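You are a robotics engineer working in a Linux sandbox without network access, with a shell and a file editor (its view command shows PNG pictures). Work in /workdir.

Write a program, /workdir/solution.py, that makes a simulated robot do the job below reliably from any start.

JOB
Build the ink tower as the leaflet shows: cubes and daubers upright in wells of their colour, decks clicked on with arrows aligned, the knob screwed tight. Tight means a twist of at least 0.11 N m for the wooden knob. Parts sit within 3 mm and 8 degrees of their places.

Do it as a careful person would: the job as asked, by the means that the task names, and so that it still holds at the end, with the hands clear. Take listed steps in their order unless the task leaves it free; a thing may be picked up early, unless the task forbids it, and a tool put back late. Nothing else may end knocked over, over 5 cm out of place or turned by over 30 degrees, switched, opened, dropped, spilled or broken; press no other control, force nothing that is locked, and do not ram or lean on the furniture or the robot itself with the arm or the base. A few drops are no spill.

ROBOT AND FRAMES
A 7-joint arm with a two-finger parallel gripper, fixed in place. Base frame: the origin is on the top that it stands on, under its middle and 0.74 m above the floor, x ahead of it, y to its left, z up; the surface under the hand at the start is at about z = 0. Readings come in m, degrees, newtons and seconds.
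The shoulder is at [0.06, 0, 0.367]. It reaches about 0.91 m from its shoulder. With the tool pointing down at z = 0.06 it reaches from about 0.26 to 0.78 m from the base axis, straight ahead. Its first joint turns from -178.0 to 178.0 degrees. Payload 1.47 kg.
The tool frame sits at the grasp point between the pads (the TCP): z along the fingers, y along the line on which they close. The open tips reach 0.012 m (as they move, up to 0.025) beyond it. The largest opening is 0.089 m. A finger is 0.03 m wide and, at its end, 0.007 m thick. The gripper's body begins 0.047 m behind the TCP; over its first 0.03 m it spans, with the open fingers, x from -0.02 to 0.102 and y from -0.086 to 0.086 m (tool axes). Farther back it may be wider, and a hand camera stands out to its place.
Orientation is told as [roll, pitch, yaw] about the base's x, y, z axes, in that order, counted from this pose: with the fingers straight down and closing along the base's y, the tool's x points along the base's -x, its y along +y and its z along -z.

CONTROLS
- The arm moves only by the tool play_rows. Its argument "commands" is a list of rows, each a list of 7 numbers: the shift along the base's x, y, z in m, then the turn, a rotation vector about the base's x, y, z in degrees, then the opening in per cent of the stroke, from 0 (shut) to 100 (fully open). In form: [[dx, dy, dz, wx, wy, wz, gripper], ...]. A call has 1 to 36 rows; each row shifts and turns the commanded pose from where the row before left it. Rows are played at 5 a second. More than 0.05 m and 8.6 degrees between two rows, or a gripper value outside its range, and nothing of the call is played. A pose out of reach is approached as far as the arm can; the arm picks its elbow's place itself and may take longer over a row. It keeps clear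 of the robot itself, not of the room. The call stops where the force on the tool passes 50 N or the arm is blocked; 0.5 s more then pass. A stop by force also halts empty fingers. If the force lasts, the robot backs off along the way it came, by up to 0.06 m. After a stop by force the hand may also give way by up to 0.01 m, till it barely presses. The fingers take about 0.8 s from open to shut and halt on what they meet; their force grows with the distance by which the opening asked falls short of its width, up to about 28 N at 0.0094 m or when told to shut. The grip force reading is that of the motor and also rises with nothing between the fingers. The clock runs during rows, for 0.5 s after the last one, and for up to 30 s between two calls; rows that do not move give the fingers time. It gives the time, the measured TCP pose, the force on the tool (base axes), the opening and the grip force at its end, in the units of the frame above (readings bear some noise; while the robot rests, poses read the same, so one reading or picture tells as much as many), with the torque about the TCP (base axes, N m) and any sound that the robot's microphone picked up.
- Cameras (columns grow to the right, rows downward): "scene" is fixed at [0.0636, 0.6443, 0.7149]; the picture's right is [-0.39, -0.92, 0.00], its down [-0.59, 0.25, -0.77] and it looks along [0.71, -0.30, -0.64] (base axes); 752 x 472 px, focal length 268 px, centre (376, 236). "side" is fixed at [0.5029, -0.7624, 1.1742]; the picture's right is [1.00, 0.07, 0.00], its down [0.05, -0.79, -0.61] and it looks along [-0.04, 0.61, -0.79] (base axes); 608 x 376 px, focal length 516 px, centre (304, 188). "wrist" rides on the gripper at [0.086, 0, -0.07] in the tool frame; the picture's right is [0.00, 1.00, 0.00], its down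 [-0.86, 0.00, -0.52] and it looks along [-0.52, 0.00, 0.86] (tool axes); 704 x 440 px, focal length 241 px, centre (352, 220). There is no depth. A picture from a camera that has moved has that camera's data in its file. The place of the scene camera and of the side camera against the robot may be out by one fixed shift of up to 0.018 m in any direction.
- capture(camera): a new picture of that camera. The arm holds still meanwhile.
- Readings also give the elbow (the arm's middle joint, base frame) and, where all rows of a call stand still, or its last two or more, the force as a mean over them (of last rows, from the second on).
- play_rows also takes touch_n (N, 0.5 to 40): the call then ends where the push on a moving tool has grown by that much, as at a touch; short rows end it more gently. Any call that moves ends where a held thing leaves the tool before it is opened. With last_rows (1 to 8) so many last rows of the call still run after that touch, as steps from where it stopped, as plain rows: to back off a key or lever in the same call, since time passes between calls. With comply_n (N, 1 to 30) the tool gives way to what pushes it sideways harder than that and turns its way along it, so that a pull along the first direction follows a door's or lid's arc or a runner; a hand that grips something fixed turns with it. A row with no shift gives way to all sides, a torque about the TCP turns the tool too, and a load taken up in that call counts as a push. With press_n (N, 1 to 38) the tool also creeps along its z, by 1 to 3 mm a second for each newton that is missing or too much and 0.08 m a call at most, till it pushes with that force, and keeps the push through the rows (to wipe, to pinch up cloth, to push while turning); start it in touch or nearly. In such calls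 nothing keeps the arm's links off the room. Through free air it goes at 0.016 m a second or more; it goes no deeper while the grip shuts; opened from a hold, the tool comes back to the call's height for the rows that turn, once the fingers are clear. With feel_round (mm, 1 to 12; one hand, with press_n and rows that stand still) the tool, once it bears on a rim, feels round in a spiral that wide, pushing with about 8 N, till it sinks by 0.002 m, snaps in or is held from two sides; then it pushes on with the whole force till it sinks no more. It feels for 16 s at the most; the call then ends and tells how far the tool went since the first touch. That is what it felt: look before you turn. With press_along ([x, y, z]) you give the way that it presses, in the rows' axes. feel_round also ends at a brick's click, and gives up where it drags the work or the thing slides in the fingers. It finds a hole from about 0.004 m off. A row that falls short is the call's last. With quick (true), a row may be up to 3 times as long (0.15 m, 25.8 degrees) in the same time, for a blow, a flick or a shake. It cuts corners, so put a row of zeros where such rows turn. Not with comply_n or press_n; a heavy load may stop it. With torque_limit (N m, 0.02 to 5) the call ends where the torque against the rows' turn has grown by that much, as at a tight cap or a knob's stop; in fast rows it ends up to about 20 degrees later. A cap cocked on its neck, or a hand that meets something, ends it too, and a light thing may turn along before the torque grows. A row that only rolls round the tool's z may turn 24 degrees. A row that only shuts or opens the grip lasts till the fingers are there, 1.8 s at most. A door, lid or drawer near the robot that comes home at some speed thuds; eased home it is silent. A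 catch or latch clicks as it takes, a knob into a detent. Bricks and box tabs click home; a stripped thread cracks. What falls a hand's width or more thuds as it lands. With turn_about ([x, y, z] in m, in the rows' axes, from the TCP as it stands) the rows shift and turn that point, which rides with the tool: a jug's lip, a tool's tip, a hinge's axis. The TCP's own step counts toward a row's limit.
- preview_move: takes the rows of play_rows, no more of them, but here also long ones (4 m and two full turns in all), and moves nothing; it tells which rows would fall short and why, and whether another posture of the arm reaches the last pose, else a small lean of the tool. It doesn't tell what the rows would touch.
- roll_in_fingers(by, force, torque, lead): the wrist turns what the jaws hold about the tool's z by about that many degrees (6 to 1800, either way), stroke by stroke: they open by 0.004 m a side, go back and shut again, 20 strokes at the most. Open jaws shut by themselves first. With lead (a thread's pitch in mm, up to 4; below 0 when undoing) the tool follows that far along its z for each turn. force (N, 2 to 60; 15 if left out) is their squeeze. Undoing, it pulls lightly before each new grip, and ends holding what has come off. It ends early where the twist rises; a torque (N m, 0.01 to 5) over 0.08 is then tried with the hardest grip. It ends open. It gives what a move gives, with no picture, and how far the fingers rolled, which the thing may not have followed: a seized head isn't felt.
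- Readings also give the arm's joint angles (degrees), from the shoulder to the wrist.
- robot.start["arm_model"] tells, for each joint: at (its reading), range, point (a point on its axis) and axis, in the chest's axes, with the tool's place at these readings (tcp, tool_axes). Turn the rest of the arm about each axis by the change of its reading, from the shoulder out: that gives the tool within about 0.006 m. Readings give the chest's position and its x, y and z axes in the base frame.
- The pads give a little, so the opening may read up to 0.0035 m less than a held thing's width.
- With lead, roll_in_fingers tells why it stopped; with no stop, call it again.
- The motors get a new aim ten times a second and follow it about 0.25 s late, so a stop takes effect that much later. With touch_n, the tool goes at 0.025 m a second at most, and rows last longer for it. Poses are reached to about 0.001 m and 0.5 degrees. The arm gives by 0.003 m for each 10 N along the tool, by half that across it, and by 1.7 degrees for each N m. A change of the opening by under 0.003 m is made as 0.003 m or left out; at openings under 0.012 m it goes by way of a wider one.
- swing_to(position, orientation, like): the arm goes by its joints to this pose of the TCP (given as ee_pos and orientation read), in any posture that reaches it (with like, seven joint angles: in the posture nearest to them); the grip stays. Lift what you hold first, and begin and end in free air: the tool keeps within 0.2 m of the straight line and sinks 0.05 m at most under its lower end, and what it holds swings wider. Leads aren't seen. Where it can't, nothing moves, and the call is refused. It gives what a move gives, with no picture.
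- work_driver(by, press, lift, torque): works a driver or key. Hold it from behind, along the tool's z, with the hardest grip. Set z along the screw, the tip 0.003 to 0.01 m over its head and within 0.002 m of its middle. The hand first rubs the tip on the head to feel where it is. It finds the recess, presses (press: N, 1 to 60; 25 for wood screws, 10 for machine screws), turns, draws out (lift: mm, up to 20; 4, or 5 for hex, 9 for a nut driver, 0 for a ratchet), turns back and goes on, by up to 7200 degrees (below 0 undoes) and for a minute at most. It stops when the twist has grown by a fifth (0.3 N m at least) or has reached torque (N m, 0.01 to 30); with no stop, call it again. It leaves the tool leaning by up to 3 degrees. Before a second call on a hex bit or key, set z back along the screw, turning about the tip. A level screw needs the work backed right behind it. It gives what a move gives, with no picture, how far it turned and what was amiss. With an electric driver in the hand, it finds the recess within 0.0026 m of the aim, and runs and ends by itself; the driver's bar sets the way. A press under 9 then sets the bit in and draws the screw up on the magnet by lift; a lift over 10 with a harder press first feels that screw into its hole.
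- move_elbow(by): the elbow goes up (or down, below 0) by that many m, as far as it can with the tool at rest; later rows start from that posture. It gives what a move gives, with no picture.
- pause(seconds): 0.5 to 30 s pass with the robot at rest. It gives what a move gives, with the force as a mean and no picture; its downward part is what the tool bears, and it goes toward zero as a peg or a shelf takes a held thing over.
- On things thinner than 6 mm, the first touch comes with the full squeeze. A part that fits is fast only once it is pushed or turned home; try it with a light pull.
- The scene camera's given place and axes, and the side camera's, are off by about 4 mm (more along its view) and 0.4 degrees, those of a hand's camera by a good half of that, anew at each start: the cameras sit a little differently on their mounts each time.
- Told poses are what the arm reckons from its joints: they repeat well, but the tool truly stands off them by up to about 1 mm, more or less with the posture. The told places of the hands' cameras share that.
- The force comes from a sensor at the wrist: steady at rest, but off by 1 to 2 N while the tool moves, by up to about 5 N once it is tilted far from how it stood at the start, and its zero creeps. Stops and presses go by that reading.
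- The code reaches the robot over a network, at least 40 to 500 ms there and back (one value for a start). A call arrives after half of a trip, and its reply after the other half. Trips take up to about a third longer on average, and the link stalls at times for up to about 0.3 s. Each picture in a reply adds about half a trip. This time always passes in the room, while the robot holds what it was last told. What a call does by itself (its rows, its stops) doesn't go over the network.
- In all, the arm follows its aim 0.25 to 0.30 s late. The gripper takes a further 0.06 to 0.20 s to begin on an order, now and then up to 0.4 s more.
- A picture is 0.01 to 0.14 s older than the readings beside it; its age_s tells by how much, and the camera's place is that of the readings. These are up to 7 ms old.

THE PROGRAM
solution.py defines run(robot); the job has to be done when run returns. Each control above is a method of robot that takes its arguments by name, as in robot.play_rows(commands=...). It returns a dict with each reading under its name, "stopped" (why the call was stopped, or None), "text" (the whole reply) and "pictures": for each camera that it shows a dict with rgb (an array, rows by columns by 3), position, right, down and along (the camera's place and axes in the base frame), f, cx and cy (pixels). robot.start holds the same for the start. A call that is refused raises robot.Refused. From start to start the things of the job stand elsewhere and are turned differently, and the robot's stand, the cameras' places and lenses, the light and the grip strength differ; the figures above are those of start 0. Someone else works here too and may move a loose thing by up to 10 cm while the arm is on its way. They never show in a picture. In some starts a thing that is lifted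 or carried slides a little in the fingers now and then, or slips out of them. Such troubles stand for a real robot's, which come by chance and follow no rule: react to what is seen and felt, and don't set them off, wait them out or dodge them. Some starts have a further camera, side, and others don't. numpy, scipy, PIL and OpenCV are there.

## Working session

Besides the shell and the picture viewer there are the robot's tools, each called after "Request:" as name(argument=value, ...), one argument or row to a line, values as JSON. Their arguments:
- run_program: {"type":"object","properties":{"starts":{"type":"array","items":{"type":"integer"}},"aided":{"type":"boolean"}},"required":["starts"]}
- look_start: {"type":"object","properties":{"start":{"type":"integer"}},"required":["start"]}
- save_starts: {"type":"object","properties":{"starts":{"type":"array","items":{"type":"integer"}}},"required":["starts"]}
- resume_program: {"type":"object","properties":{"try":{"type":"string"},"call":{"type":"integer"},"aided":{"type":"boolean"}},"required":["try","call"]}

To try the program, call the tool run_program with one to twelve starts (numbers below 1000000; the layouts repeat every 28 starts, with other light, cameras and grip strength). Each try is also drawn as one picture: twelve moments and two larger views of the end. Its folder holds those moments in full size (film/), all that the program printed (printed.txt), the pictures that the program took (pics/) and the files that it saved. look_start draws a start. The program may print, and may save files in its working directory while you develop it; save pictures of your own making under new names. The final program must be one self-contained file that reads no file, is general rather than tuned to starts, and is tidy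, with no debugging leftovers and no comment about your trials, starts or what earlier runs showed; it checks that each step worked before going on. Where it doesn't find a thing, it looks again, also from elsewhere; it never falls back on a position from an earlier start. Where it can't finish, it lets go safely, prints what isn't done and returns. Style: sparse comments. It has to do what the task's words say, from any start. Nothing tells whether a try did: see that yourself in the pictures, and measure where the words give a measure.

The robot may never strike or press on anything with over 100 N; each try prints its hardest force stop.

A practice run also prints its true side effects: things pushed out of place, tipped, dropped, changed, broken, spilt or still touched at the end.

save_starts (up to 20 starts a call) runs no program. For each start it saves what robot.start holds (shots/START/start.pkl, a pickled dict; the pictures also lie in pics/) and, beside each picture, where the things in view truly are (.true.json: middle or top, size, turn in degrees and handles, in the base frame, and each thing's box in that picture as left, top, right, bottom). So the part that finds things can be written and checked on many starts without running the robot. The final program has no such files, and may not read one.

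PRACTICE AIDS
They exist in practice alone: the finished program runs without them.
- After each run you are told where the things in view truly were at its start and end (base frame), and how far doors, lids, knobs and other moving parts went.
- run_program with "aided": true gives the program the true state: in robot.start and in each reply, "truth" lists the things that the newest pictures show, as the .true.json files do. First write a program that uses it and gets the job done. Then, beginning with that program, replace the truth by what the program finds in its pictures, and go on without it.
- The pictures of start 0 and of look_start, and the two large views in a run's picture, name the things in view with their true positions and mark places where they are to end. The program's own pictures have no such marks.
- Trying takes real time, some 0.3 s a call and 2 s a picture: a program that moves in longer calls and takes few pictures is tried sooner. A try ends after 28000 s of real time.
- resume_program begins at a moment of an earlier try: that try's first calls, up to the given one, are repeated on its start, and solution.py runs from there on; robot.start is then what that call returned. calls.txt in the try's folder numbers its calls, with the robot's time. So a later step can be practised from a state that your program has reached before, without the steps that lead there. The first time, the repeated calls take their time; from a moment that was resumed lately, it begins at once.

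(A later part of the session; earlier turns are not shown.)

```bash
cd /workdir; sed -n 1,400p src/g_job.py
```

```text
# ---------------------------------------------------------------- the job

TIGHT = 0.22  # N m, twice the least that counts as tight


class Builder:
    """Finds the parts and puts them together."""

    def __init__(self, robot):
        self.scene = Scene()
        self.planner = Planner(self.scene)
        self.arm = Arm(robot, self.planner)
        self.clarity = self.placed = self.site = None
        self.upset, self.redone = False, []

    # ---- looking

    def view_from(self, point, height, yaw, opening=0.0):
        """A picture from over a point, from higher up if need be; None if the arm can't get there."""
        arm = self.arm
        if arm.width < opening - 0.005:
            arm.set_fingers(opening)
        for z in np.arange(height, 0.42, 0.03):
            tool = above(point, z, yaw, reach=[np.interp(z, (0.08, 0.2), ends) for ends in ((0.24, 0.3), (0.72, 0.6))])
            effort, posture = best_posture(tool, arm.q)
            if effort < 150 and self.planner.crowding(shifted(tool, -UP * 0.012), arm.spheres(), arm.held) < 1 \
                    and arm.travel(posture):
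                return arm.look()
        return None

    def quarters(self, point):
        """Four yaws round the compass, from the side to which the wrist is turned."""
        return heading(point - SHOULDER) + np.array([48, 136, 224, 312])[::1 if self.arm.q[6] > 0 else -1]

    def survey(self):
        arm, scene = self.arm, self.scene
        views = [View(arm.robot.start['pictures']['wrist'], arm.tool)]
        arm.move(shifted(arm.tool, UP * max(0.36 - arm.tool[2, 3], 0)))
        point = above(arm.tool[:3, 3], 0, 0, reach=(0.33, 0.38))[:3, 3]
        views += filter(None, [self.view_from(point, 0.36, yaw) for yaw in self.quarters(point)])
        scene.backdrop = [(backdrop_model(), find_leaflet(views))]
        scene.find(scene.missing(), views)
        LOG('survey', scene.backdrop[0][1][:2, 3], heading(scene.backdrop[0][1][:, 0]), [p.name for p in scene.missing()])  #D

    def calibrate(self):
        """Measure the hand camera's offset on the tower base."""
        arm, scene, tower = self.arm, self.scene, self.scene.tower
        self.search(tower)
        views = []
        for yaw, height in zip(self.quarters(tower.pose[:3, 3]), (0.2, 0.11, 0.17, 0.11)):
            view = self.view_from(tower.pose[:3, 3], height, yaw)
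            if view is None:
                continue
            before = tower.pose
            if not scene.confirm(tower, view, 0.02) or (views and norm(tower.pose[:3, 3] - before[:3, 3]) > 0.015):
                tower.pose = None
                scene.find([tower], [view])
                raise Trouble('the tower base is not where it was seen')
            views.append(view)
        if len(views) < 3:
            raise Trouble('the tower base cannot be seen from enough sides')
        arm.correction, tower.pose = calibrate(views, tower.model, tower.pose)
        shares = [view.fit(tower.model, tower.pose, (0.5, 0.5, 0.5, 0, 0, 0.2), reaches=(1.5,))[1] for view in views]
        LOG('calibrated', arm.correction[:3, 3] * 1000, tower.pose[:2, 3] * 1000, np.array(shares))  #D
        if min(shares) < 0.45:
            raise Trouble('the views of the tower base disagree')
        for part in scene.loose:
            if part.pose is not None:
                scene.confirm(part, max(views, key=lambda v: v.sees(part.model, part.pose)), 0.015)
        scene.find(scene.missing(), views)

    def outlooks(self, part):
        """Points, heights and yaws from which to search for a part."""
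        scene = self.scene
        known = [p.last_seen[:3, 3] for p in [scene.tower] + scene.loose if p.last_seen is not None]
        chosen = [self.arm.tool[:3, 3] if part.last_seen is None else part.last_seen[:3, 3]]
        known += [np.r_[xy, 0] for xy in scene.table]
        for _ in range(min(len(known), 5)):
            chosen.append(max(known, key=lambda p: min(norm((p - c)[:2]) for c in chosen)))
        for point in chosen[part.last_seen is None:]:
            for yaw in self.quarters(point)[[0, 2, 3] if point is not chosen[0] else slice(None)]:
                yield point, 0.22, yaw

    def search(self, part):
        """Look round till a part is found, standing or tumbled."""
        if part.pose is not None:
            return
        scene, views, tried = self.scene, [], []
        for point, height, yaw in self.outlooks(part):
            view = self.view_from(point, height, yaw)
            if view is None:
                continue
            views = views[-1:] + [view]
            scene.find(scene.missing(), views)
            LOG('   search', part.name, [p.name for p in scene.missing()])  #D
            if part.pose is None and part is not scene.tower and len(tried) < 10:
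                scene.update(view, point, self.arm.held)
                spot = scene.glimpse(part, view, tried)
                if spot is not None and part.pose is None:
                    tried.append(spot)
                    self.examine(part, spot)
            if part.pose is not None:
                return
        raise Trouble(f'the {part.name} is nowhere to be seen')

    def examine(self, part, point):
        """Look closely from all sides at a part that may lie in any way near a point."""
        scene, views = self.scene, []
        part.lose()
        for yaw in self.quarters(point):
            view = self.view_from(point - turn(2, yaw)[:, 0] * 0.04, point[2] + 0.04 + 1.2 * part.model.radius, yaw, STROKE)
            if view is not None and view.inside(view.project(point)[0], 15):
                scene.update(view, point)
                views.append(view)
        if len(views) > 1:
            if scene.tower.pose is not None and norm((scene.tower.middle() - point)[:2]) < 0.13:
                self.measure_tower(max(views, key=lambda v: v.sees(scene.tower.model, scene.tower.pose)))
            scene.find_tumbled(part, views, point)

    def measure_tower(self, view):
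        """Refine the tower's pose; False if it doesn't show where it was."""
        scene, tower = self.scene, self.scene.tower
        others = scene.occluders(tower)
        t, share = view.fit(tower.model, tower.pose, (2, 2, 0.7, 0, 0, 2), others)
        if share < 0.6:
            guess = view.match(tower.model, [tower.pose @ pose(rot=turn(2, a)) for a in (0, -4, 4)], 0.015, others)[1]
            t, share = max((t, share), view.fit(tower.model, guess, (3, 3, 0.7, 0, 0, 3), others), key=lambda fit: fit[1])
        LOG('   tower', (t[:3, 3] - tower.pose[:3, 3]) * 1000, 'z %.2f yaw %.2f share %.2f' % (t[2, 3] * 1000, wrap(heading(t[:, 0]) - heading(tower.pose[:, 0])), share))  #D
        if share < (0.45 if norm((t - tower.pose)[:2, 3]) < 0.003 else 0.55):
            score, t = view.match(tower.model, [tower.pose], 0.015, others)
            LOG('   tower match', score, (t[:3, 3] - tower.pose[:3, 3]) * 1000)  #D
            return (score or 0) > 0.7 and norm((t - tower.pose)[:2, 3]) < 0.003
        tower.pose = tower.last_seen = shifted(t, UP * (np.clip(t[2, 3], -0.002, 0.002) - t[2, 3]))
        return True

    def locate_tower(self, view, *riders):
        """Measure the tower and tell so, or else find where it has been moved to."""
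        tower = self.scene.tower
        if self.measure_tower(view):
            return True
        for part in (tower, *riders):
            part.pose = None
        self.scene.find([tower], [view])
        self.search(tower)
        return False

    # ---- choosing

    def direct_picks(self, part, t):
        """Upright grips after which a part can go straight into the tower."""
        picks = self.planner.picks(part, t, self.arm.q)
        if not part.is_deck:
            return picks
        pairs = [(pick, self.planner.seats(part, self.arm.q, inverse(pick.tool) @ t)) for pick in picks]
        return cheapest(pick._replace(cost=pick.cost + seats[0].cost / 2) for pick, seats in pairs if seats)

    def choose_pick(self, part, aside):
        """The stance in which to take a part, and whether it then has to be set down and taken anew."""
        direct = [] if part.tumbled or aside else self.direct_picks(part, part.pose)
        if direct and direct[0].cost < EASY:
            return direct[0], False
        for pick in self.planner.all_picks(part, self.arm.q)[:8]:
            if direct and direct[0].cost < pick.cost + 60:
                break
            grasp = squared(part, inverse(pick.tool) @ part.pose)
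            if self.planner.route(self.arm.q, pick.posture, hand_spheres(self.widest_opening(part, pick)), None) \
                    and (part is self.scene.tower or self.resting_place(part, grasp, pick.posture)):
                return pick, True
        if not direct:
            raise HemmedIn(f'there is no way to take the {part.name}')
        return direct[0], False

    def free_spots(self, part):
        """Some places on the table with room for a part, the best first."""
        spots = self.scene.table_spots(0.02)
        room = np.minimum(self.scene.distance(spots, part), self.scene.distance(spots, part, *self.scene.loose) - 0.02)
        room -= norm(part.model.high[:2])
        cost = 0.1 * norm(spots - part.middle()) + np.maximum(abs(norm((spots - SHOULDER)[:, :2]) - 0.45) - 0.12, 0)
        order = np.argsort(cost - np.minimum(room, 0.08 if part.tumbled else 0.06))
        chosen = []
        for spot in spots[order][room[order] > 0.008]:
            if len(chosen) < 8 and all(norm(spot - other) > 0.05 for other in chosen):
                chosen.append(spot)
        return chosen

    def resting_place(self, part, grasp, like):
        """A stance that sets a held part down, as upright as can be, where it is easy to take anew."""
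        cost = ways_down(part, grasp)[0]
        if cost.min() == np.inf:
            return None
        balls = np.vstack([hand_spheres(girth(part, grasp)), load_of(part, grasp)])
        for spot in self.free_spots(part):
            found = []
            for yaw in range(0, 360, 30):
                tool = tool_pose((0, 0, 0), yaw, TILTS[cost.argmin()])
                points = apply(tool @ grasp, part.model.hull)
                tool = shifted(tool, (spot - points.mean(0)) * (1, 1, 0) - UP * points[:, 2].min())
                found.append(self.planner.stance(part, tool, grasp, like))
            for stance in cheapest(found)[:3]:
                if self.planner.route(like, stance.posture, balls, part) and self.easy_to_take(part, stance.tool @ grasp):
                    return stance
        return None

    def easy_to_take(self, part, t):
        """Whether a part let go at this pose could be taken upright, or else be turned further up."""
        before, part.pose = part.pose, part.settled(t)
        lean = arc(part.pose[2, 2])
        picks = self.planner.all_picks(part, self.arm.q) if lean > 45 else self.direct_picks(part, part.pose)
        part.pose = before
        return bool(picks) and picks[0].cost < (LEAN_COST * lean if lean > 45 else EASY)

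    # ---- handling

    def go_to(self, stance):
        self.planner.failed.append(stance.tool)
        if not self.arm.travel(stance.posture):
            raise Trouble('there is no clear way')
        self.planner.failed.pop()

    def widest_opening(self, part, stance):
        """An opening that has room over a part and hides little of it."""
        spread = spread_for(part, inverse(stance.tool) @ part.pose)
        return next((w for w in (spread + 0.025, spread + 0.012) if self.planner.crowding(stance.hover, hand_spheres(w)) < 40), spread)

    def pick(self, part, to_move=False):
        """Take a part up; tells whether it has to be set down and taken anew."""
        arm, scene = self.arm, self.scene
        stance, aside = self.choose_pick(part, to_move)
        for _ in range(4):
            LOG('   pick', part.name, 'cost %.0f' % stance.cost, np.round(attitude(stance.tool)), (stance.hover - stance.tool)[:3, 3] * 1000, 'aside' if aside else '')  #D
            opening = self.widest_opening(part, stance)
            if arm.width > opening + 0.004:
                arm.set_fingers(opening)
            self.go_to(stance)
            if arm.width < opening - 0.004:
                arm.set_fingers(opening)
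            view, before = arm.look(), part.pose
            if scene.confirm(part, view) is False:
                part.pose = None
            scene.update(view, before[:3, 3], part)
            if part.pose is None:
                raise Trouble(f'the {part.name} is not where it was seen')
            tool = following(stance.tool, part, before)
            LOG('   seen', (part.pose - before)[:3, 3] * 1000)  #D
            fresh = self.planner.stance(part, tool, inverse(tool) @ part.pose, arm.q)
            if fresh and abs(tool - stance.tool)[:3, 3].max() < 0.015 and abs(tool - stance.tool).max() < 0.3 \
                    and fresh.cost < stance.cost + 100:
                break
            stance, aside = self.choose_pick(part, to_move)
        else:
            raise Trouble(f'the {part.name} does not keep still')
        self.grip(part, tool, fresh.hover)
        if not aside:
            self.measure_grasp()
        if part is not scene.tower:
            self.lift((fresh.hover - tool)[:3, 3])
        return aside

    def grip(self, part, tool, hover):
        arm, found = self.arm, inverse(tool) @ part.pose
        arm.opening = spread_for(part, found)
        arm.move(shifted(tool, (hover - tool)[:3, 3] * 0.8))
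        if not arm.reaches(tool):
            self.planner.failed.append(tool)
            raise Trouble(f'the arm cannot get at the {part.name} this way')
        arm.feel((tool - arm.aim)[:3, 3], 0.006, 7)
        grasp = squared(part, pose(apply(inverse(arm.tool), part.pose[:3, 3]), found[:3, :3]))
        if norm((arm.tool - tool)[:3, 3]) < 0.003:
            arm.set_fingers(0)
        least = 0.55 * girth(part, grasp) if part.tumbled else girth(part, grasp) - 0.0025
        if not least < arm.width < girth(part, found) + 0.003:
            self.planner.failed.append(tool)
            if part is not self.scene.tower:
                part.lose()
            raise Trouble(f'the fingers did not get a proper hold of the {part.name}')
        if arm.width > girth(part, grasp) + 0.004:
            part.tumbled = True
        arm.held, arm.grasp = part, grasp
        arm.read(arm.reply)

    def lift(self, way):
        """Lift the held part, unless it has got stuck, or even gone home."""
        arm, part = self.arm, self.arm.held
        if arm.reply['ft_force'][2] > 4:
            arm.press(1.5)
        goal, home = shifted(arm.aim, way), self.scene.at_home(part)
        if arm.feel(way * 0.012 / norm(way), 0.0015, 6):
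            self.let_go(way)
            self.placed = part if home else None
            part.lose()
            raise Trouble(f'the {part.name} sticks where it lies')
        arm.move(goal)

    def fit_in_hand(self, view, drop, spread):
        """The held part's pose in the tool frame, sought this far down, and the share of its edges that show."""
        arm = self.arm
        t, share = view.fit(arm.held.model, shifted(arm.tool @ arm.grasp, -UP * drop), spread,
                            self.scene.occluders(arm.held), turn(2, attitude(arm.tool)[0]), (3, 2, 1.5))
        return inverse(arm.tool) @ t, share

    def measure_grasp(self):
        """See just where the gripped part, still on the table, sits between the fingers."""
        arm = self.arm
        grasp, self.clarity = self.fit_in_hand(arm.look(), 0, (2, 0.3, 0, 0, 0, 0.3 if arm.held.kind.repeat else 0))
        LOG('   gripped', (grasp - arm.grasp)[:3, 3] * 1000, 'share %.2f' % self.clarity)  #D
        arm.grasp = grasp

    def follow_slide(self, view):
        """Allow for it if the held part has slid down in the fingers."""
        arm, part = self.arm, self.arm.held
        lowered = [shifted(part.pose, -UP * drop) for drop in np.arange(0, 0.031, 0.003)]
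        scores = [view.match(part.model, [t], 0, self.scene.occluders(part))[0] or 0 for t in lowered]
        if max(scores) > max(scores[:2]) + 0.12:
            arm.grasp = inverse(arm.tool) @ lowered[np.argmax(scores)]
            raise Trouble(f'the {part.name} has slid too far in the fingers')
        fits = [self.fit_in_hand(view, drop, (0.2, 0.2, 1.5, 0, 0, 0)) for drop in (0, 0.003, 0.006, 0.009)]
        grasp, share = max(fits, key=lambda fit: fit[1])
        LOG('   in hand', (grasp - arm.grasp)[:3, 3] * 1000, 'share %.2f' % share, arm.width)  #D
        if (grasp - arm.grasp)[2, 3] > 0.0018 and share > max(0.25, 0.6 * self.clarity):
            arm.grasp[2, 3] = grasp[2, 3]
            arm.read(arm.reply)
            LOG('   SLID')  #D

    def let_go(self, way, gap=0.008):
        arm = self.arm
        arm.held = None
        arm.set_fingers(arm.width + gap)
        arm.move(shifted(arm.aim, way))

    def set_down(self):
        """Put the held part on the table, where it is easy to take."""
        arm, part = self.arm, self.arm.held
        for _ in range(3):
            stance = self.resting_place(part, arm.grasp, arm.q)
            if stance is None:
                raise Trouble(f'there is no room to set the {part.name} down')
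            LOG('   set down', stance.tool[:3, 3], np.round(attitude(stance.tool)), 'lean %.0f' % arc((stance.tool @ arm.grasp)[2, 2]))  #D
            self.go_to(stance)
            self.scene.update(arm.look(), stance.tool[:3, 3], part)
            balls = np.vstack([hand_spheres(arm.width + 0.014), load_of(part, arm.grasp)])
            if self.planner.crowding(stance.tool, balls, part) < np.inf:
                break
        else:
            raise Trouble(f'there is no room to set the {part.name} down')
        way = (stance.hover - stance.tool)[:3, 3]
        arm.feel((stance.tool - arm.aim)[:3, 3] - UP * 0.004, 0.003, 3)
        LOG('   rested', (arm.tool - stance.tool)[:3, 3] * 1000)  #D
        if arm.tool[2, 3] > stance.tool[2, 3] + 0.025:
            raise Trouble(f'the {part.name} met something above the table')
        self.let_go(way, 0.014)
        part.pose = part.last_seen = part.settled(part.pose)
        if part.tumbled:
            self.examine(part, part.middle())

    def approach(self, part):
        """Bring the held part over its place and measure the tower; tells how the tool is to be turned."""
        arm, tower = self.arm, self.scene.tower
        for _ in range(3):
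            seats = self.planner.seats(part, arm.q, arm.grasp)
            if not seats:
                raise Trouble(f'there is no way to bring the {part.name} to its place')
            LOG('   seat cost %.0f' % seats[0].cost)  #D
            planned, hover = tower.pose, seats[0].hover
            # A deck would hide the tower from straight above.
            view = part.is_deck and self.view_from(apply(hover, (-0.06, 0, 0)), hover[2, 3], attitude(hover)[0])
            if not view:
                self.go_to(seats[0])
                view = arm.look()
            self.follow_slide(view)
            if self.locate_tower(view):
                if part.is_deck or part.kind is KNOB:
                    self.check_level(part, view)
                return (tower.pose @ inverse(planned) @ seats[0].tool)[:3, :3]
        raise Trouble('the tower cannot be measured')

    def check_level(self, cover, view):
        """Before a deck or the knob goes on: a part under it that has left its well is due again."""
        scene, k = self.scene, self.scene.parts.index(cover)
        for part in scene.parts[k - len(CORNERS):k]:
            if part not in self.redone and scene.shows_empty_well(part, view):
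                self.redone.append(part)
                self.placed = None
                scene.take_out(part)
                part.lose()
                raise Trouble(f'the {part.name} has left its well')

    def insert(self, part):
        """Bring the held part into its place."""
        arm, tower = self.arm, self.scene.tower

        def seat(height=0.0):
            return pose(apply(tower.pose, part.place + UP * height) - rot @ arm.grasp[:3, 3], rot)

        for attempt in range(3):
            rot = self.approach(part)
            arm.move(seat(part.kind.depth + 0.065))
            if arm.feel(-UP * 0.056, 0.005, 5):
                raise Trouble(f'the {part.name} met something on its way down')
            view = arm.look()
            self.follow_slide(view)
```

```bash
cd /workdir; sed -n 400,700p src/g_job.py
```

```text
            self.follow_slide(view)
            if part.is_deck or self.measure_tower(view) or attempt:
                if self.lower(part, seat(), attempt == 2):
                    return
            self.lift(UP * (seat(0.08) - arm.aim)[2, 3])
        raise Trouble(f'the {part.name} does not go into its place')

    def lower(self, part, seat, grope):
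        """Lower the held part from just over its place; tells whether it went in."""
        arm, depth = self.arm, part.kind.depth

        def to_go():
            return arm.tool[2, 3] - seat[2, 3]

        for height in (0.003, 0.002):
            error = (seat - arm.tool)[:3, 3]
            if norm(error[:2]) > 0.0003:
                arm.move(pose(arm.aim[:3, 3] + error + UP * (depth + height), seat[:3, :3]))
        LOG('   aligned', (arm.tool - seat)[:3, 3] * 1000)  #D
        if not arm.feel(-UP * (to_go() + 0.005), 0.002, 4):
            return False
        LOG('   touched', (arm.tool - seat)[:3, 3] * 1000, 'tool frame', (inverse(seat) @ arm.tool)[:2, 3] * 1000)  #D
        if part.kind is KNOB:
            arm.press(5, 6, roll=120)
            return self.is_fast()
        if to_go() > 0.001:
            arm.press(8)
            LOG('   pushed', (arm.tool - seat)[:3, 3] * 1000)  #D
        if 0.002 < to_go() < depth - 0.001:
            arm.press(14)
            LOG('   pushed2', (arm.tool - seat)[:3, 3] * 1000)  #D
        if grope and to_go() > depth - 0.001:
            arm.press(10, feel_round=3)
            LOG('   felt', (arm.tool - seat)[:3, 3] * 1000)  #D
        sunk = to_go() < 0.45 * depth
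        if part.is_deck and sunk:
            return 'snap' in arm.press(25, 8) or 'snap' in arm.press(36, 8) or self.is_fast()
        return sunk

    def is_fast(self):
        """Whether the held part withstands a light pull."""
        fast = self.arm.feel(UP * 0.005, 0.001, 4)
        LOG('   fast', fast)  #D
        return fast

    def screw(self, knob):
        """Run the started knob down its thread and tighten it."""
        arm = self.arm
        stance = min(self.planner.seats(knob, arm.q), key=lambda s: s.cost + abs(s.posture[6] + 60), default=None)
        if stance is None:
            raise Trouble('there is no way to get at the knob')
        self.go_to(stance)
        planned = self.scene.tower.pose
        if not self.locate_tower(arm.look(), knob):
            raise Trouble('the tower is not where it was seen')
        tool = shifted(self.scene.tower.pose @ inverse(planned) @ stance.tool, UP * 0.002)
        spread = arm.opening = knob.kind.width + 0.014
        arm.move(shifted(tool, UP * 0.03))
        if arm.feel(-UP * 0.028, 0.005, 5):
            raise Trouble('the hand met something on its way to the knob')
        # Single strokes from one start keep the last joint off its stop, where the elbow would swing instead.
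        for _ in range(30):
            arm.read(arm.robot.roll_in_fingers(by=120, force=15, torque=0.05, lead=1.25))
            snug, arm.aim = 'twist' in (arm.reply['stopped'] or ''), arm.tool
            LOG('   rolled', arm.reply['fingers rolled'], arm.reply['strokes'], arm.reply['stopped'], (arm.tool - tool)[:3, 3] * 1000, arm.width, arm.q, arm.reply['time'])  #D
            arm.set_fingers(spread)
            arm.move(tool)
            if snug:
                break
        unloaded, twist_felt = arm.reply['wrist_torque'][2], 0.0
        arm.set_fingers(0)
        for _ in range(20):
            if twist_felt >= TIGHT or abs(arm.width - knob.kind.width) > 0.003:
                break
            arm.move(arm.aim @ pose(rot=turn(2, 3)))
            twist_felt = arm.reply['wrist_torque'][2] - unloaded
            LOG('   twist %.2f' % twist_felt)  #D
        arm.set_fingers(spread)
        arm.move(shifted(arm.aim, UP * 0.085))
        if twist_felt < TIGHT:
            raise Trouble('the knob is not tight yet')

    def shows_in_place(self, part):
        """Check by sight that a part sits in its place."""
        scene, tower = self.scene, self.scene.tower
        view, part.tumbled = self.arm.look(), False
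        part.pose = tower.pose @ pose(part.place)
        if part.is_deck or self.locate_tower(view, part):
            home = part.pose = tower.pose @ pose(part.place)
            t, score, share = scene.identify(part, view, [home], 0.004)
            off = inverse(home) @ t
            LOG('   verify', off[:3, 3] * 1000, 'yaw %.1f score %.2f share %.2f' % (heading(off[:, 0]), score or -1, share))  #D
            if score and score + 0.4 * share > 0.65 and norm(off[:3, 3]) < 0.0025 and abs(heading(off[:, 0])) < 6:
                if part.is_deck:
                    tower.pose = t @ pose(-part.place)
                return True
        self.examine(part, apply(tower.pose, part.place + part.model.centre))
        return part.pose is not None and scene.at_home(part)

    def move_aside(self, part):
        self.search(part)
        self.pick(part, to_move=True)
        self.set_down()

    def neighbours(self, part, reach):
        near = [p for p in self.scene.loose if p is not part and p.pose is not None]
        return sorted((p for p in near if norm((p.pose - part.pose)[:2, 3]) < reach), key=lambda p: norm((p.pose - part.pose)[:2, 3]))

    def make_room(self):
        """Move aside what the growing tower would hem in."""
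        for part in self.neighbours(self.scene.tower, 0.2):
            if part.pose is not None and part is not self.scene.loose[0]:
                later = Planner(self.scene.at_turn_of(part)).all_picks(part, self.arm.q)
                if not (later and later[0].cost < 1.5 * EASY):
                    self.persist(self.move_aside, part, tries=2)

    def shift_tower(self, *aims):
        """Shift the tower, just clear of the table; tells whether there is a shift that meets the aims."""
        arm, planner, tower = self.arm, self.planner, self.scene.tower
        if next(planner.tower_shifts(*aims), None) is None:
            return False
        self.pick(tower, to_move=True)
        grip, balls = arm.aim, hand_spheres(arm.width + 0.014)
        try:
            for shift in planner.tower_shifts(*aims):
                if all(planner.crowding(shifted(grip, shift * k), balls, tower) < np.inf for k in (0.5, 1)) \
                        and arm.reaches(shifted(grip, shift)):
                    LOG('   shift', shift * 1000)  #D
                    arm.move(shifted(grip, UP * 0.01), 0.005, slack=0.008)
                    arm.move(shifted(grip, UP * 0.01 + shift), 0.008, slack=0.008)
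                    break
        finally:
            arm.move(shifted(arm.aim, UP * (grip - arm.aim)[2, 3]), 0.002)
            self.let_go(UP * 0.085, 0.014)
        self.locate_tower(arm.look())
        self.site = tower.pose[:3, 3]
        return True

    def site_tower(self):
        """Shift the tower if its places are hard to reach where it stands."""
        tower = self.scene.tower
        self.search(tower)
        if self.site is None or norm(tower.pose[:3, 3] - self.site) > 0.01:
            hardest = self.planner.hardest_seat()
            if hardest > EASY_SEAT:
                self.shift_tower(min(hardest - 40, 2 * EASY))
            self.site = tower.pose[:3, 3]

    def clear_way(self, part):
        """Move away what hems a part in: a loose neighbour, or else the tower."""
        def can_take(thing, *without):
            return Planner(self.scene.without(*without)).all_picks(thing, self.arm.q)

        near = self.neighbours(part, 0.15)
        movable = [p for p in near if can_take(p)]
        in_way = [p for p in movable if can_take(part, p)] or movable
        if not (in_way and can_take(part, *near)) and 0.06 < norm((part.middle() - self.scene.tower.middle())[:2]) < 0.17:
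            if self.shift_tower(max(self.planner.hardest_seat() + 30, EASY_SEAT), part.middle()):
                return
            in_way += [p for p in self.neighbours(self.scene.tower, 0.2) if p is not part and can_take(p)]
        if in_way:
            self.move_aside(in_way[0])
        elif self.planner.finger_room > -0.004:
            # The fingers come in by touch, so they may as well brush the things beside the part.
            self.planner.finger_room -= 0.002
            self.examine(part, part.middle())
        else:
            raise Trouble(f'there is no way to take the {part.name}')

    def fetch(self, part):
        """Get a part into the fingers, upright."""
        for _ in range(8):
            self.search(part)
            try:
                if not self.pick(part):
                    return
                self.set_down()
            except HemmedIn:
                self.clear_way(part)
        raise Trouble(f'the {part.name} cannot be taken upright')

    def install(self, part):
        if part is not self.scene.loose[0]:
            return
        self.search(self.scene.tower)
        if self.placed is not part:
            for fallen in [p for p in self.scene.missing() if p.tumbled and p is not part]:
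                self.search(fallen)
            self.persist(self.site_tower, tries=2)
            self.recover()
            self.fetch(part)
            self.insert(part)
            self.placed = part
            self.let_go(UP * 0.085)
        if part.kind is KNOB:
            self.screw(part)
        if not self.shows_in_place(part) and part.kind in (CUBE, DAUBER):
            self.placed = None
            raise Trouble(f'the {part.name} is not seen in its place')
        self.scene.build_in(part)

    def recover(self):
        """After trouble, get the hand free and empty."""
        arm = self.arm
        if not self.upset:
            return
        if arm.held is self.scene.tower:
            self.put_down_here()
        if not arm.held and arm.opening < arm.width:
            arm.set_fingers(min(arm.width + 0.012, STROKE))
        if self.planner.crowding(shifted(arm.tool, -UP * 0.035), arm.spheres(), arm.held) > 1 or arm.tool[2, 3] < 0.1:
            back = (UP - arm.tool[:3, 2]) * 0.035
            if arm.held:
                self.lift(back)
            else:
                arm.feel(back, 0.005, 8)
        higher = self.planner.raised(arm.q, 0.05, 0.45, arm.spheres(), arm.held)
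        if higher is not None and not self.planner.route(arm.q, higher, arm.spheres(), arm.held):
            arm.feel((pose_of(higher) - arm.aim)[:3, 3], 0.005, 8)
        if arm.held:
            arm.held.tumbled = True
            self.set_down()
        self.upset = False

    def persist(self, step, *args, tries=12):
        """Carry out a step, trying again after trouble; tells whether it worked."""
        for _ in range(tries):
            try:
                self.recover()
                step(*args)
                return True
            except (Trouble, self.arm.robot.Refused) as trouble:
                self.upset = True
                print(f'Trouble: {trouble}')
                LOG('!! TROUBLE', trouble, 'call', NCALL())  #D
        return False

    def explore(self):
        """Find the things and calibrate the camera; tells whether that worked."""
        scene = self.scene
        if not (self.persist(self.survey, tries=3) and self.persist(self.calibrate, tries=4)):
            return False
        for part in scene.missing():
            self.persist(self.search, part, tries=1)
        scene.table = np.array([p.pose[:2, 3] for p in [scene.tower] + scene.loose if p.pose is not None])
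        return True

    def assemble(self):
        while self.scene.loose:
            part = self.scene.loose[0]
            LOG('==', part.name, 'call', NCALL(), 'time', self.arm.reply['time'])  #D
            self.planner.reset()
            if part.is_deck:
                self.make_room()
            if not self.persist(self.install, part):
                return

    def finish(self):
        """Leave the hand empty and clear."""
        arm = self.arm
        if not self.persist(self.recover, tries=2) and arm.held:
            self.upset = False
            self.persist(self.put_down_here, tries=1)
        self.persist(self.view_from, arm.tool[:3, 3], 0.36, attitude(arm.tool)[0], tries=2)

    def put_down_here(self):
        arm = self.arm
        arm.feel(-UP * arm.tool[2, 3], 0.01, 4)
        self.let_go(UP * 0.08)


def run(robot):
    builder = Builder(robot)
    if builder.explore():
        builder.assemble()
    builder.finish()
    left = [part.name for part in builder.scene.loose]
    print('Not done: ' + ', '.join(left) if left else 'The tower is built and its knob is tight.')
```

```bash
cd /workdir; cat src/e_scene.py; cat dev/st.py
```

```text
# ---------------------------------------------------------------- the things on the table

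# width: between the fingers; hold: the heights between which the part has that width; tips: the
# fingertips' height in an upright grip; depth: how far the part sinks into its place;
# repeat: its symmetry in degrees, 0 if it is round; rests: the leans at which it can lie on
# the table; inks: the colours it comes in.
Kind = namedtuple('Kind', 'name width hold tips depth repeat rests inks')
CUBE = Kind('cube', 0.032, (0.002, 0.019), 0.0085, 0.006, 90, (0, 90, 180), INKS)
DAUBER = Kind('dauber', 0.0177, (0.002, 0.029), 0.013, 0.009, 0, (0, 90, 180), ['pink', 'red', 'green', 'blue'])
KNOB = Kind('knob', 0.03, (0.014, 0.025), 0.012, 0.009, 0, (0, 65, 90, 180), ['wood'])
DECK = Kind('deck', 0.018, (0.015, 0.04), 0.02, 0.008, 360, (0,), None)


def yaw_of(t):
    """The heading of a standing or a fallen part."""
    return heading(t[:3, 2 if abs(t[2, 2]) < 0.7 else 0])


class Part:
    """A part, its pose if known, and the place in the tower where it belongs."""

    def __init__(self, name, kind, model, place=None):
        self.name, self.kind, self.model, self.place = name, kind, model, place
        self.is_deck = kind.name == 'deck'
        self.pose = self.last_seen = None
        self.tumbled = self.examined = False

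    def lose(self):
        """From now on it may lie in any way."""
        self.pose, self.tumbled = None, True

    def middle(self):
        return apply(self.pose, self.model.centre)

    def facing(self, v, ends=True):
        """Normals of the faces that lie nearest to these directions, in the part's frame."""
        side = v * (1, 1, 0)
        if self.kind.repeat:
            side = side * (np.arange(3) == abs(side).argmax(-1)[..., None])
        normal = np.where(ends & (abs(v[..., 2:]) > norm(side)[..., None]), v * UP, side)
        return normal / (norm(normal)[..., None] + 1e-12)

    def upper_face(self, up):
        """For directions of the vertical in the part's frame: what they become once it is let go."""
        leans = np.radians(self.kind.rests)[:, None]
        rests = self.facing(up, False)[:, None] * np.sin(leans) + UP * np.cos(leans)
        return rests[np.arange(len(up)), (rests * up[:, None]).sum(-1).argmax(1)]

    def laid(self, rot, middle):
        """Rotations and middles, brought to rest on the table."""
        up = self.upper_face(rot[:, 2])
        height = -(up @ (self.model.hull - self.model.centre).T).min(1)
        return align(np.einsum('nij,nj->ni', rot, up), UP) @ rot, np.c_[middle[:, :2], height]

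    def settled(self, t):
        """The pose in which the part comes to rest if it is let go just over the table."""
        rot, middle = self.laid(t[None, :3, :3], apply(t, self.model.centre)[None])
        return pose(middle[0], rot[0]) @ pose(-self.model.centre)

    def core(self):
        """Points round what comes between the fingers."""
        ring = (rectangle if self.kind.repeat else circle)(self.kind.width / 2)
        return np.array([(x, y, z) for x, y in ring for z in (self.kind.hold if self.is_deck else (0, self.model.high[2]))])

    def patch(self):
        """Points where the pads can get a hold."""
        across = np.linspace(-0.4, 0.4, 5) * self.kind.width if self.kind.repeat else [0]
        return np.array([(x, y, z) for x in across for y in across for z in np.linspace(*self.kind.hold, 12)])

    def spheres(self):
        """Rows of x, y, z, radius that stand in for the part while it is carried."""
        low, high = self.model.low + 0.003, self.model.high - 0.003
        xs, ys = (np.linspace(low[k], high[k], int((high - low)[k] / 0.026) + 2) for k in (0, 1))
        zs = (low[2], high[2]) if self.tumbled and not self.is_deck else low[2:]
        return np.array([(x, y, z, 0.003) for x in xs for y in ys for z in zs])


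def tower_parts():
    """The base, and the other parts in the leaflet's order."""
    base = Part('tower base', DECK._replace(hold=(0.025, 0.05)), deck_model(['pink', 'orange', 'red', 'purple'], 15, 51, 59))
    middle = Part('cube deck', DECK, deck_model(['yellow', 'green', 'teal', 'blue'], 5, 41, 49), UP * 0.051)
    top = Part('dauber deck', DECK._replace(hold=(0.025, 0.055), tips=0.028), deck_model(DAUBER.inks, 5, 56, 66, True), UP * 0.092)
    knob = Part('knob', KNOB, knob_model(), UP * 0.149)
    parts = []
    for level, floor, kind, model, above in ((base, 0.015, CUBE, cube_model, middle), (middle, 0.056, CUBE, cube_model, top),
                                             (top, 0.097, DAUBER, dauber_model, knob)):
        parts += [Part(f'{ink} {kind.name}', kind, model(ink), np.r_[corner * WELL_PITCH, floor])
                  for ink, corner in zip(level.model.inks, CORNERS)] + [above]
    return base, parts


def find_leaflet(views):
    """The pose of the backdrop: a white board whose foot and sides border on bare table."""
    cell = 0.005
    grid = SHOULDER * (1, 1, 0) + np.stack([*np.meshgrid(*[np.arange(-1, 1, cell)] * 2), np.zeros((400, 400))], -1)
    ground, raised = (np.float32(np.clip(sum(v.paleness(grid + UP * z) for v in views), -1, 1)) for z in (0, 0.03))
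    near = np.stack(np.meshgrid(*[np.arange(-56, 57) * cell] * 2), -1)
    best = -np.inf, None
    for yaw in np.arange(0, 360, 2.0):
        back, side = np.moveaxis(near @ turn(2, yaw)[:2, :2], -1, 0)
        foot = np.sign(back) * (abs(back) < 0.025) * (abs(side) < 0.21)
        ends = np.sign(0.21 - abs(side)) * (abs(back - 0.016) < 0.015) * (abs(abs(side) - 0.21) < 0.05)
        score = sum(cv2.filter2D(layer, -1, np.float32(kernel / abs(kernel).sum()))
                    for layer, kernel in ((ground, foot), (raised, ends)))
        score[grid[..., :2] @ turn(2, yaw)[:2, 0] < 0.15] = -np.inf
        at = np.unravel_index(score.argmax(), score.shape)
        if score[at] > best[0]:
            best = score[at], pose(grid[at], turn(2, yaw) @ turn(0, 90))
    return best[1]


class Scene:
    """What is known to stand where."""

    def __init__(self):
        self.tower, self.parts = tower_parts()
        self.loose = list(self.parts)
        self.stand = stand_model(), np.eye(4)
        self.backdrop = []
        self.table = np.zeros((0, 2))

    def bodies(self, *skip):
        return [(p.model, p.pose) for p in [self.tower] + self.loose
                if p.pose is not None and p not in skip] + self.backdrop

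    def occluders(self, *skip):
        return self.bodies(*skip) + [self.stand]

    def missing(self):
        return [p for p in [self.tower] + self.loose if p.pose is None]

    def distance(self, points, *skip):
        """How far these points are from the known things, up to 0.1 m."""
        nearest = np.full(points.shape[:-1], 0.1)
        for model, t in self.bodies(*skip):
            near = norm(points - apply(t, model.centre)) < model.radius + 0.1
            if near.any():
                nearest[near] = np.minimum(nearest[near], model.distance(apply(inverse(t), points[near])))
        return nearest

    def table_spots(self, pitch):
        """Points just over the table, within the area in which the things were first seen."""
        hull = cv2.convexHull(np.float32(self.table))
        grid = np.stack(np.meshgrid(*[np.arange(-0.7, 0.7, pitch)] * 2), -1).reshape(-1, 2)
        return np.array([(x, y, 0.004) for x, y in grid if cv2.pointPolygonTest(hull, (x, y), True) > -0.01])

    def build_in(self, part):
        self.loose.remove(part)
        self.tower.model = self.tower.model.plus(part.model, part.place)
        if part.is_deck:
            self.tower.kind = DECK._replace(hold=np.add(part.kind.hold, part.place[2]))

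    def take_out(self, part):
        """Count a built-in part as loose again."""
        others = [p for p in self.parts if p not in self.loose and p is not part]
        self.tower.model, self.loose = tower_parts()[0].model, list(self.parts)
        for other in others:
            self.build_in(other)

    def without(self, *parts):
        """A copy of the scene to plan in."""
        scene = copy.copy(self)
        scene.tower, scene.loose = copy.copy(self.tower), [p for p in self.loose if p not in parts]
        return scene

    def at_turn_of(self, part):
        """The scene as it will be when a part is due."""
        scene = self.without()
        while scene.loose[0] is not part:
            scene.build_in(scene.loose[0])
        return scene

    def identify(self, part, view, poses, reach):
        """The best pose of a part near these, its likeness, and the share of its edges that show."""
        model, others = part.model, self.occluders(part)
        score, t = view.match(model, poses, reach, others)
        if score is None or score < 0.3:
            return t, score, 0.0
        if part.is_deck and len(poses) > 1:
            t = view.match(model, [t @ pose(rot=turn(2, yaw)) for yaw in (-5, 0, 5)], 0.005, others)[1]
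        t, share = view.fit(model, t, (5, 5, 0, 0, 0, 8 if part.kind.repeat else 0), others, reaches=(3, 2, 1.5))
        score = view.match(model, [t], 0, others)[0]
        if part.kind.inks and view.ink_at(model, t, others, part.kind.inks) != model.inks[0]:
            return t, 0.0, 0.0
        return t, score, share

    def vacant(self, part, t):
        """Whether a part could be there, given the other things."""
        middle = apply(t, part.model.centre) * (1, 1, 0) + UP * 0.004
        radius = min(part.model.high[0], 0.045) - 0.005
        return self.distance(middle[None], part)[0] > radius and stand_distance(middle) > radius

    def candidates(self, part, views):
        """Rated upright poses of a part, the rating being its likeness in the two best views."""
        deck, found, tried = part.is_deck, [], []
        others = self.occluders(part)
        seeds = [(view, point) for view in views for point in view.seeds(part.model, others, 2 if deck else 4)]
        for view, point in sorted(seeds, key=lambda seed: norm(seed[0].camera[:3, 3] - seed[1])):
            if any(norm(point[:2] - p) < part.model.high[0] + 0.005 for p in tried):
                continue
            poses = [pose(point * (1, 1, 0), turn(2, yaw)) for yaw in range(0, part.kind.repeat or 1, 15)]
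            t, score, share = self.identify(part, view, poses, 0.03 if deck else 0.015)
            if score is None or score < 0.55 or not self.vacant(part, t):
                continue
            tried.append(t[:2, 3])
            scores = [v.match(part.model, [t], 0.008, others)[0] for v in views
                      if v is not view and v.sees(part.model, t) > 0.7]
            second = max([s for s in scores if s is not None], default=score - 0.05)
            found.append(((score + second) / 2 + 0.15 * (share - 0.6), part, t))
        return found

    def find(self, parts, views):
        """Search whole pictures for standing parts, the large ones first."""
        found = []
        for kinds in (['deck'], ['cube'], ['dauber', 'knob']):
            rated = [c for p in parts if p.kind.name in kinds and not p.tumbled for c in self.candidates(p, views)]
            for rating, part, t in sorted(rated, key=lambda c: -c[0]):
                if rating > (0.68 if kinds == ['deck'] else 0.7) and part not in found and self.vacant(part, t):
                    part.pose = part.last_seen = t
                    found.append(part)
                    LOG('      found', part.name, '%.2f' % rating, t[:3, 3]) if len(views) < 4 or rating < .8 else 0  #D

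    def hunt(self, part, views, point, wanted):
        tower = self.tower
        things = [(p.model, p.pose) for p in [tower] + self.loose if p.pose is not None and p is not part]

        def allowed(points):
            over_tower = norm((points - tower.last_seen[:3, 3])[:, :2]) < 0.11
            ceiling = np.where(over_tower, tower.model.high[2] + 0.008, 0.025) + part.model.centre[2]
            return wanted(points) & (points[:, 2] < ceiling) & (norm(points - SHOULDER) < 0.96)

        return Hunt(part, views, things, self.backdrop + [self.stand], point, allowed, tower.last_seen @ pose(part.place))

    def likeness(self, part, t, views):
        scores = [view.match(part.model, [t], 0.003, self.occluders(part))[0] for view in views]
        return np.median([s for s in scores if s is not None] or [0])

    def glimpse(self, part, view, tried):
        """Where a picture seems to show a part in any pose, other than at these points; None if nowhere."""
        def fresh(points):
            return np.all([norm((points - p)[:, :2]) > 0.03 for p in tried], 0)

        score, t = self.hunt(part, [view], view.ground(view.centre), fresh).best()
        LOG('      glimpse', part.name, apply(t, part.model.centre) * 1000, '%.4f %.2f' % (score, self.likeness(part, t, [view])))  #D
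        return apply(t, part.model.centre) if score > 0 and self.likeness(part, t, [view]) > 0.55 else None

    def find_tumbled(self, part, views, point):
        """Work out how a part lies near a point: flat on the table, or propped on something."""
        hunt = self.hunt(part, views, point, lambda points: norm((points - point)[:, :2]) < 0.08)
        (flat_score, flat), (free_score, free) = hunt.best(flat=True), hunt.best()
        touches = self.distance(apply(free, part.model.edges[:, :3]), part).min() < 0.004
        propped = free_score > max(flat_score, 0) * (1.1 if touches else 2)
        t = free if propped else flat
        LOG('      hunt', part.name, len(views), 'flat %.4f %.0f free %.4f %.0f' % (flat_score, arc(flat[2, 2]), free_score, arc(free[2, 2])), propped, apply(t, part.model.centre) * 1000, 'like %.2f' % self.likeness(part, t, views))  #D
        if max(flat_score, free_score) > 0.004 and self.likeness(part, t, views) > 0.6:
            part.tumbled, part.examined = propped or t[2, 2] < 0.9, True
            part.pose = part.last_seen = t

    def shows_empty_well(self, part, view):
        """Whether a picture is more like a built-in part's bare well than like the part."""
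        scene, home = self.without(), self.tower.pose @ pose(part.place)
        scene.take_out(part)
        middle = apply(home, part.model.centre)
        hunt = scene.hunt(part, [view], middle, None)
        gain, size = hunt.evidence[0].rate(home[None, :3, :3], middle[None], *hunt.skin)[:, 0]
        LOG('   well', part.name, '%.2f' % (gain / (size + 1e-9)))  #D
        return gain < -0.35 * size

    def at_home(self, part):
        """Whether a part that was found askew sits in its place after all, or just over it."""
        off = inverse(self.tower.pose @ pose(part.place)) @ part.pose
        raised = part.kind.depth + 0.002 if part.kind is KNOB else 0.003
        return norm(off[:2, 3]) < 0.003 and -0.003 < off[2, 3] < raised and arc(off[2, 2]) < 8 \
            and abs(wrap(heading(off[:, 0]), part.kind.repeat or 1)) < 8

    def confirm(self, part, view, reach=0.008):
        """Refine a part's pose: True if it shows there, False if it doesn't, None if out of sight."""
        if view.sees(part.model, part.pose) < 0.45:
            return None
        if part.tumbled:
            return bool(self.likeness(part, part.pose, [view]) > 0.5)
        t, score, share = self.identify(part, view, [part.pose], reach)
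        LOG('      confirm', part.name, 'score %.2f share %.2f' % (score or -1, share), (t - part.pose)[:2, 3] * 1000) if (score or 0) + 0.4 * share < 0.95 else 0  #D
        if score is None:
            return None
        if score + 0.4 * share < 0.82:
            return part.examined and bool(self.likeness(part, part.pose, [view]) > 0.6)
        part.pose = part.last_seen = t
        return True

    def update(self, view, around, *skip):
        """Check the things near a point, and find those that are no longer where they were."""
        near = [p for p in [self.tower] + self.loose
                if p.pose is not None and p not in skip and norm(p.pose[:2, 3] - around[:2]) < 0.2]
        measured = self.tower.pose
        doubtful = [p for p in near if self.confirm(p, view) is False]
        self.find(doubtful + self.missing(), [view])
        if measured is not None and norm((self.tower.pose - measured)[:3, 3]) < 0.005:
            self.tower.pose = measured


# offline access to the program's state at each picture of a run
from v1 import *
_t=open('/workdir/dev/tail.py').read(); exec(_t[_t.index('def RESTORE'):_t.index('def run(')])
class Fake:
    Refused=KeyError
    def __init__(s,d): s.start=dict(d,stopped=None)
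class Run:
    def __init__(s,name):
        s.d=glob.glob(f'/workdir/runs/{name}*')[0]; s.L=readlog(s.d); s.S=[]
        with open(s.d+'/state.pkl','rb') as f:
            while True:
                try: s.S.append(pickle.load(f))
                except EOFError: break
        s.looks={t['call']:t for t in s.S if t['tag']=='look'}
    def at(s,call):
        st=s.looks[call]; b=Builder(Fake(s.L[0][2])); RESTORE(b,st); a=b.arm
        return b,View(pic(s.L[call][2]['pictures']['wrist']),a.tool,a.correction,np.clip(a.width,.002,STROKE))
```

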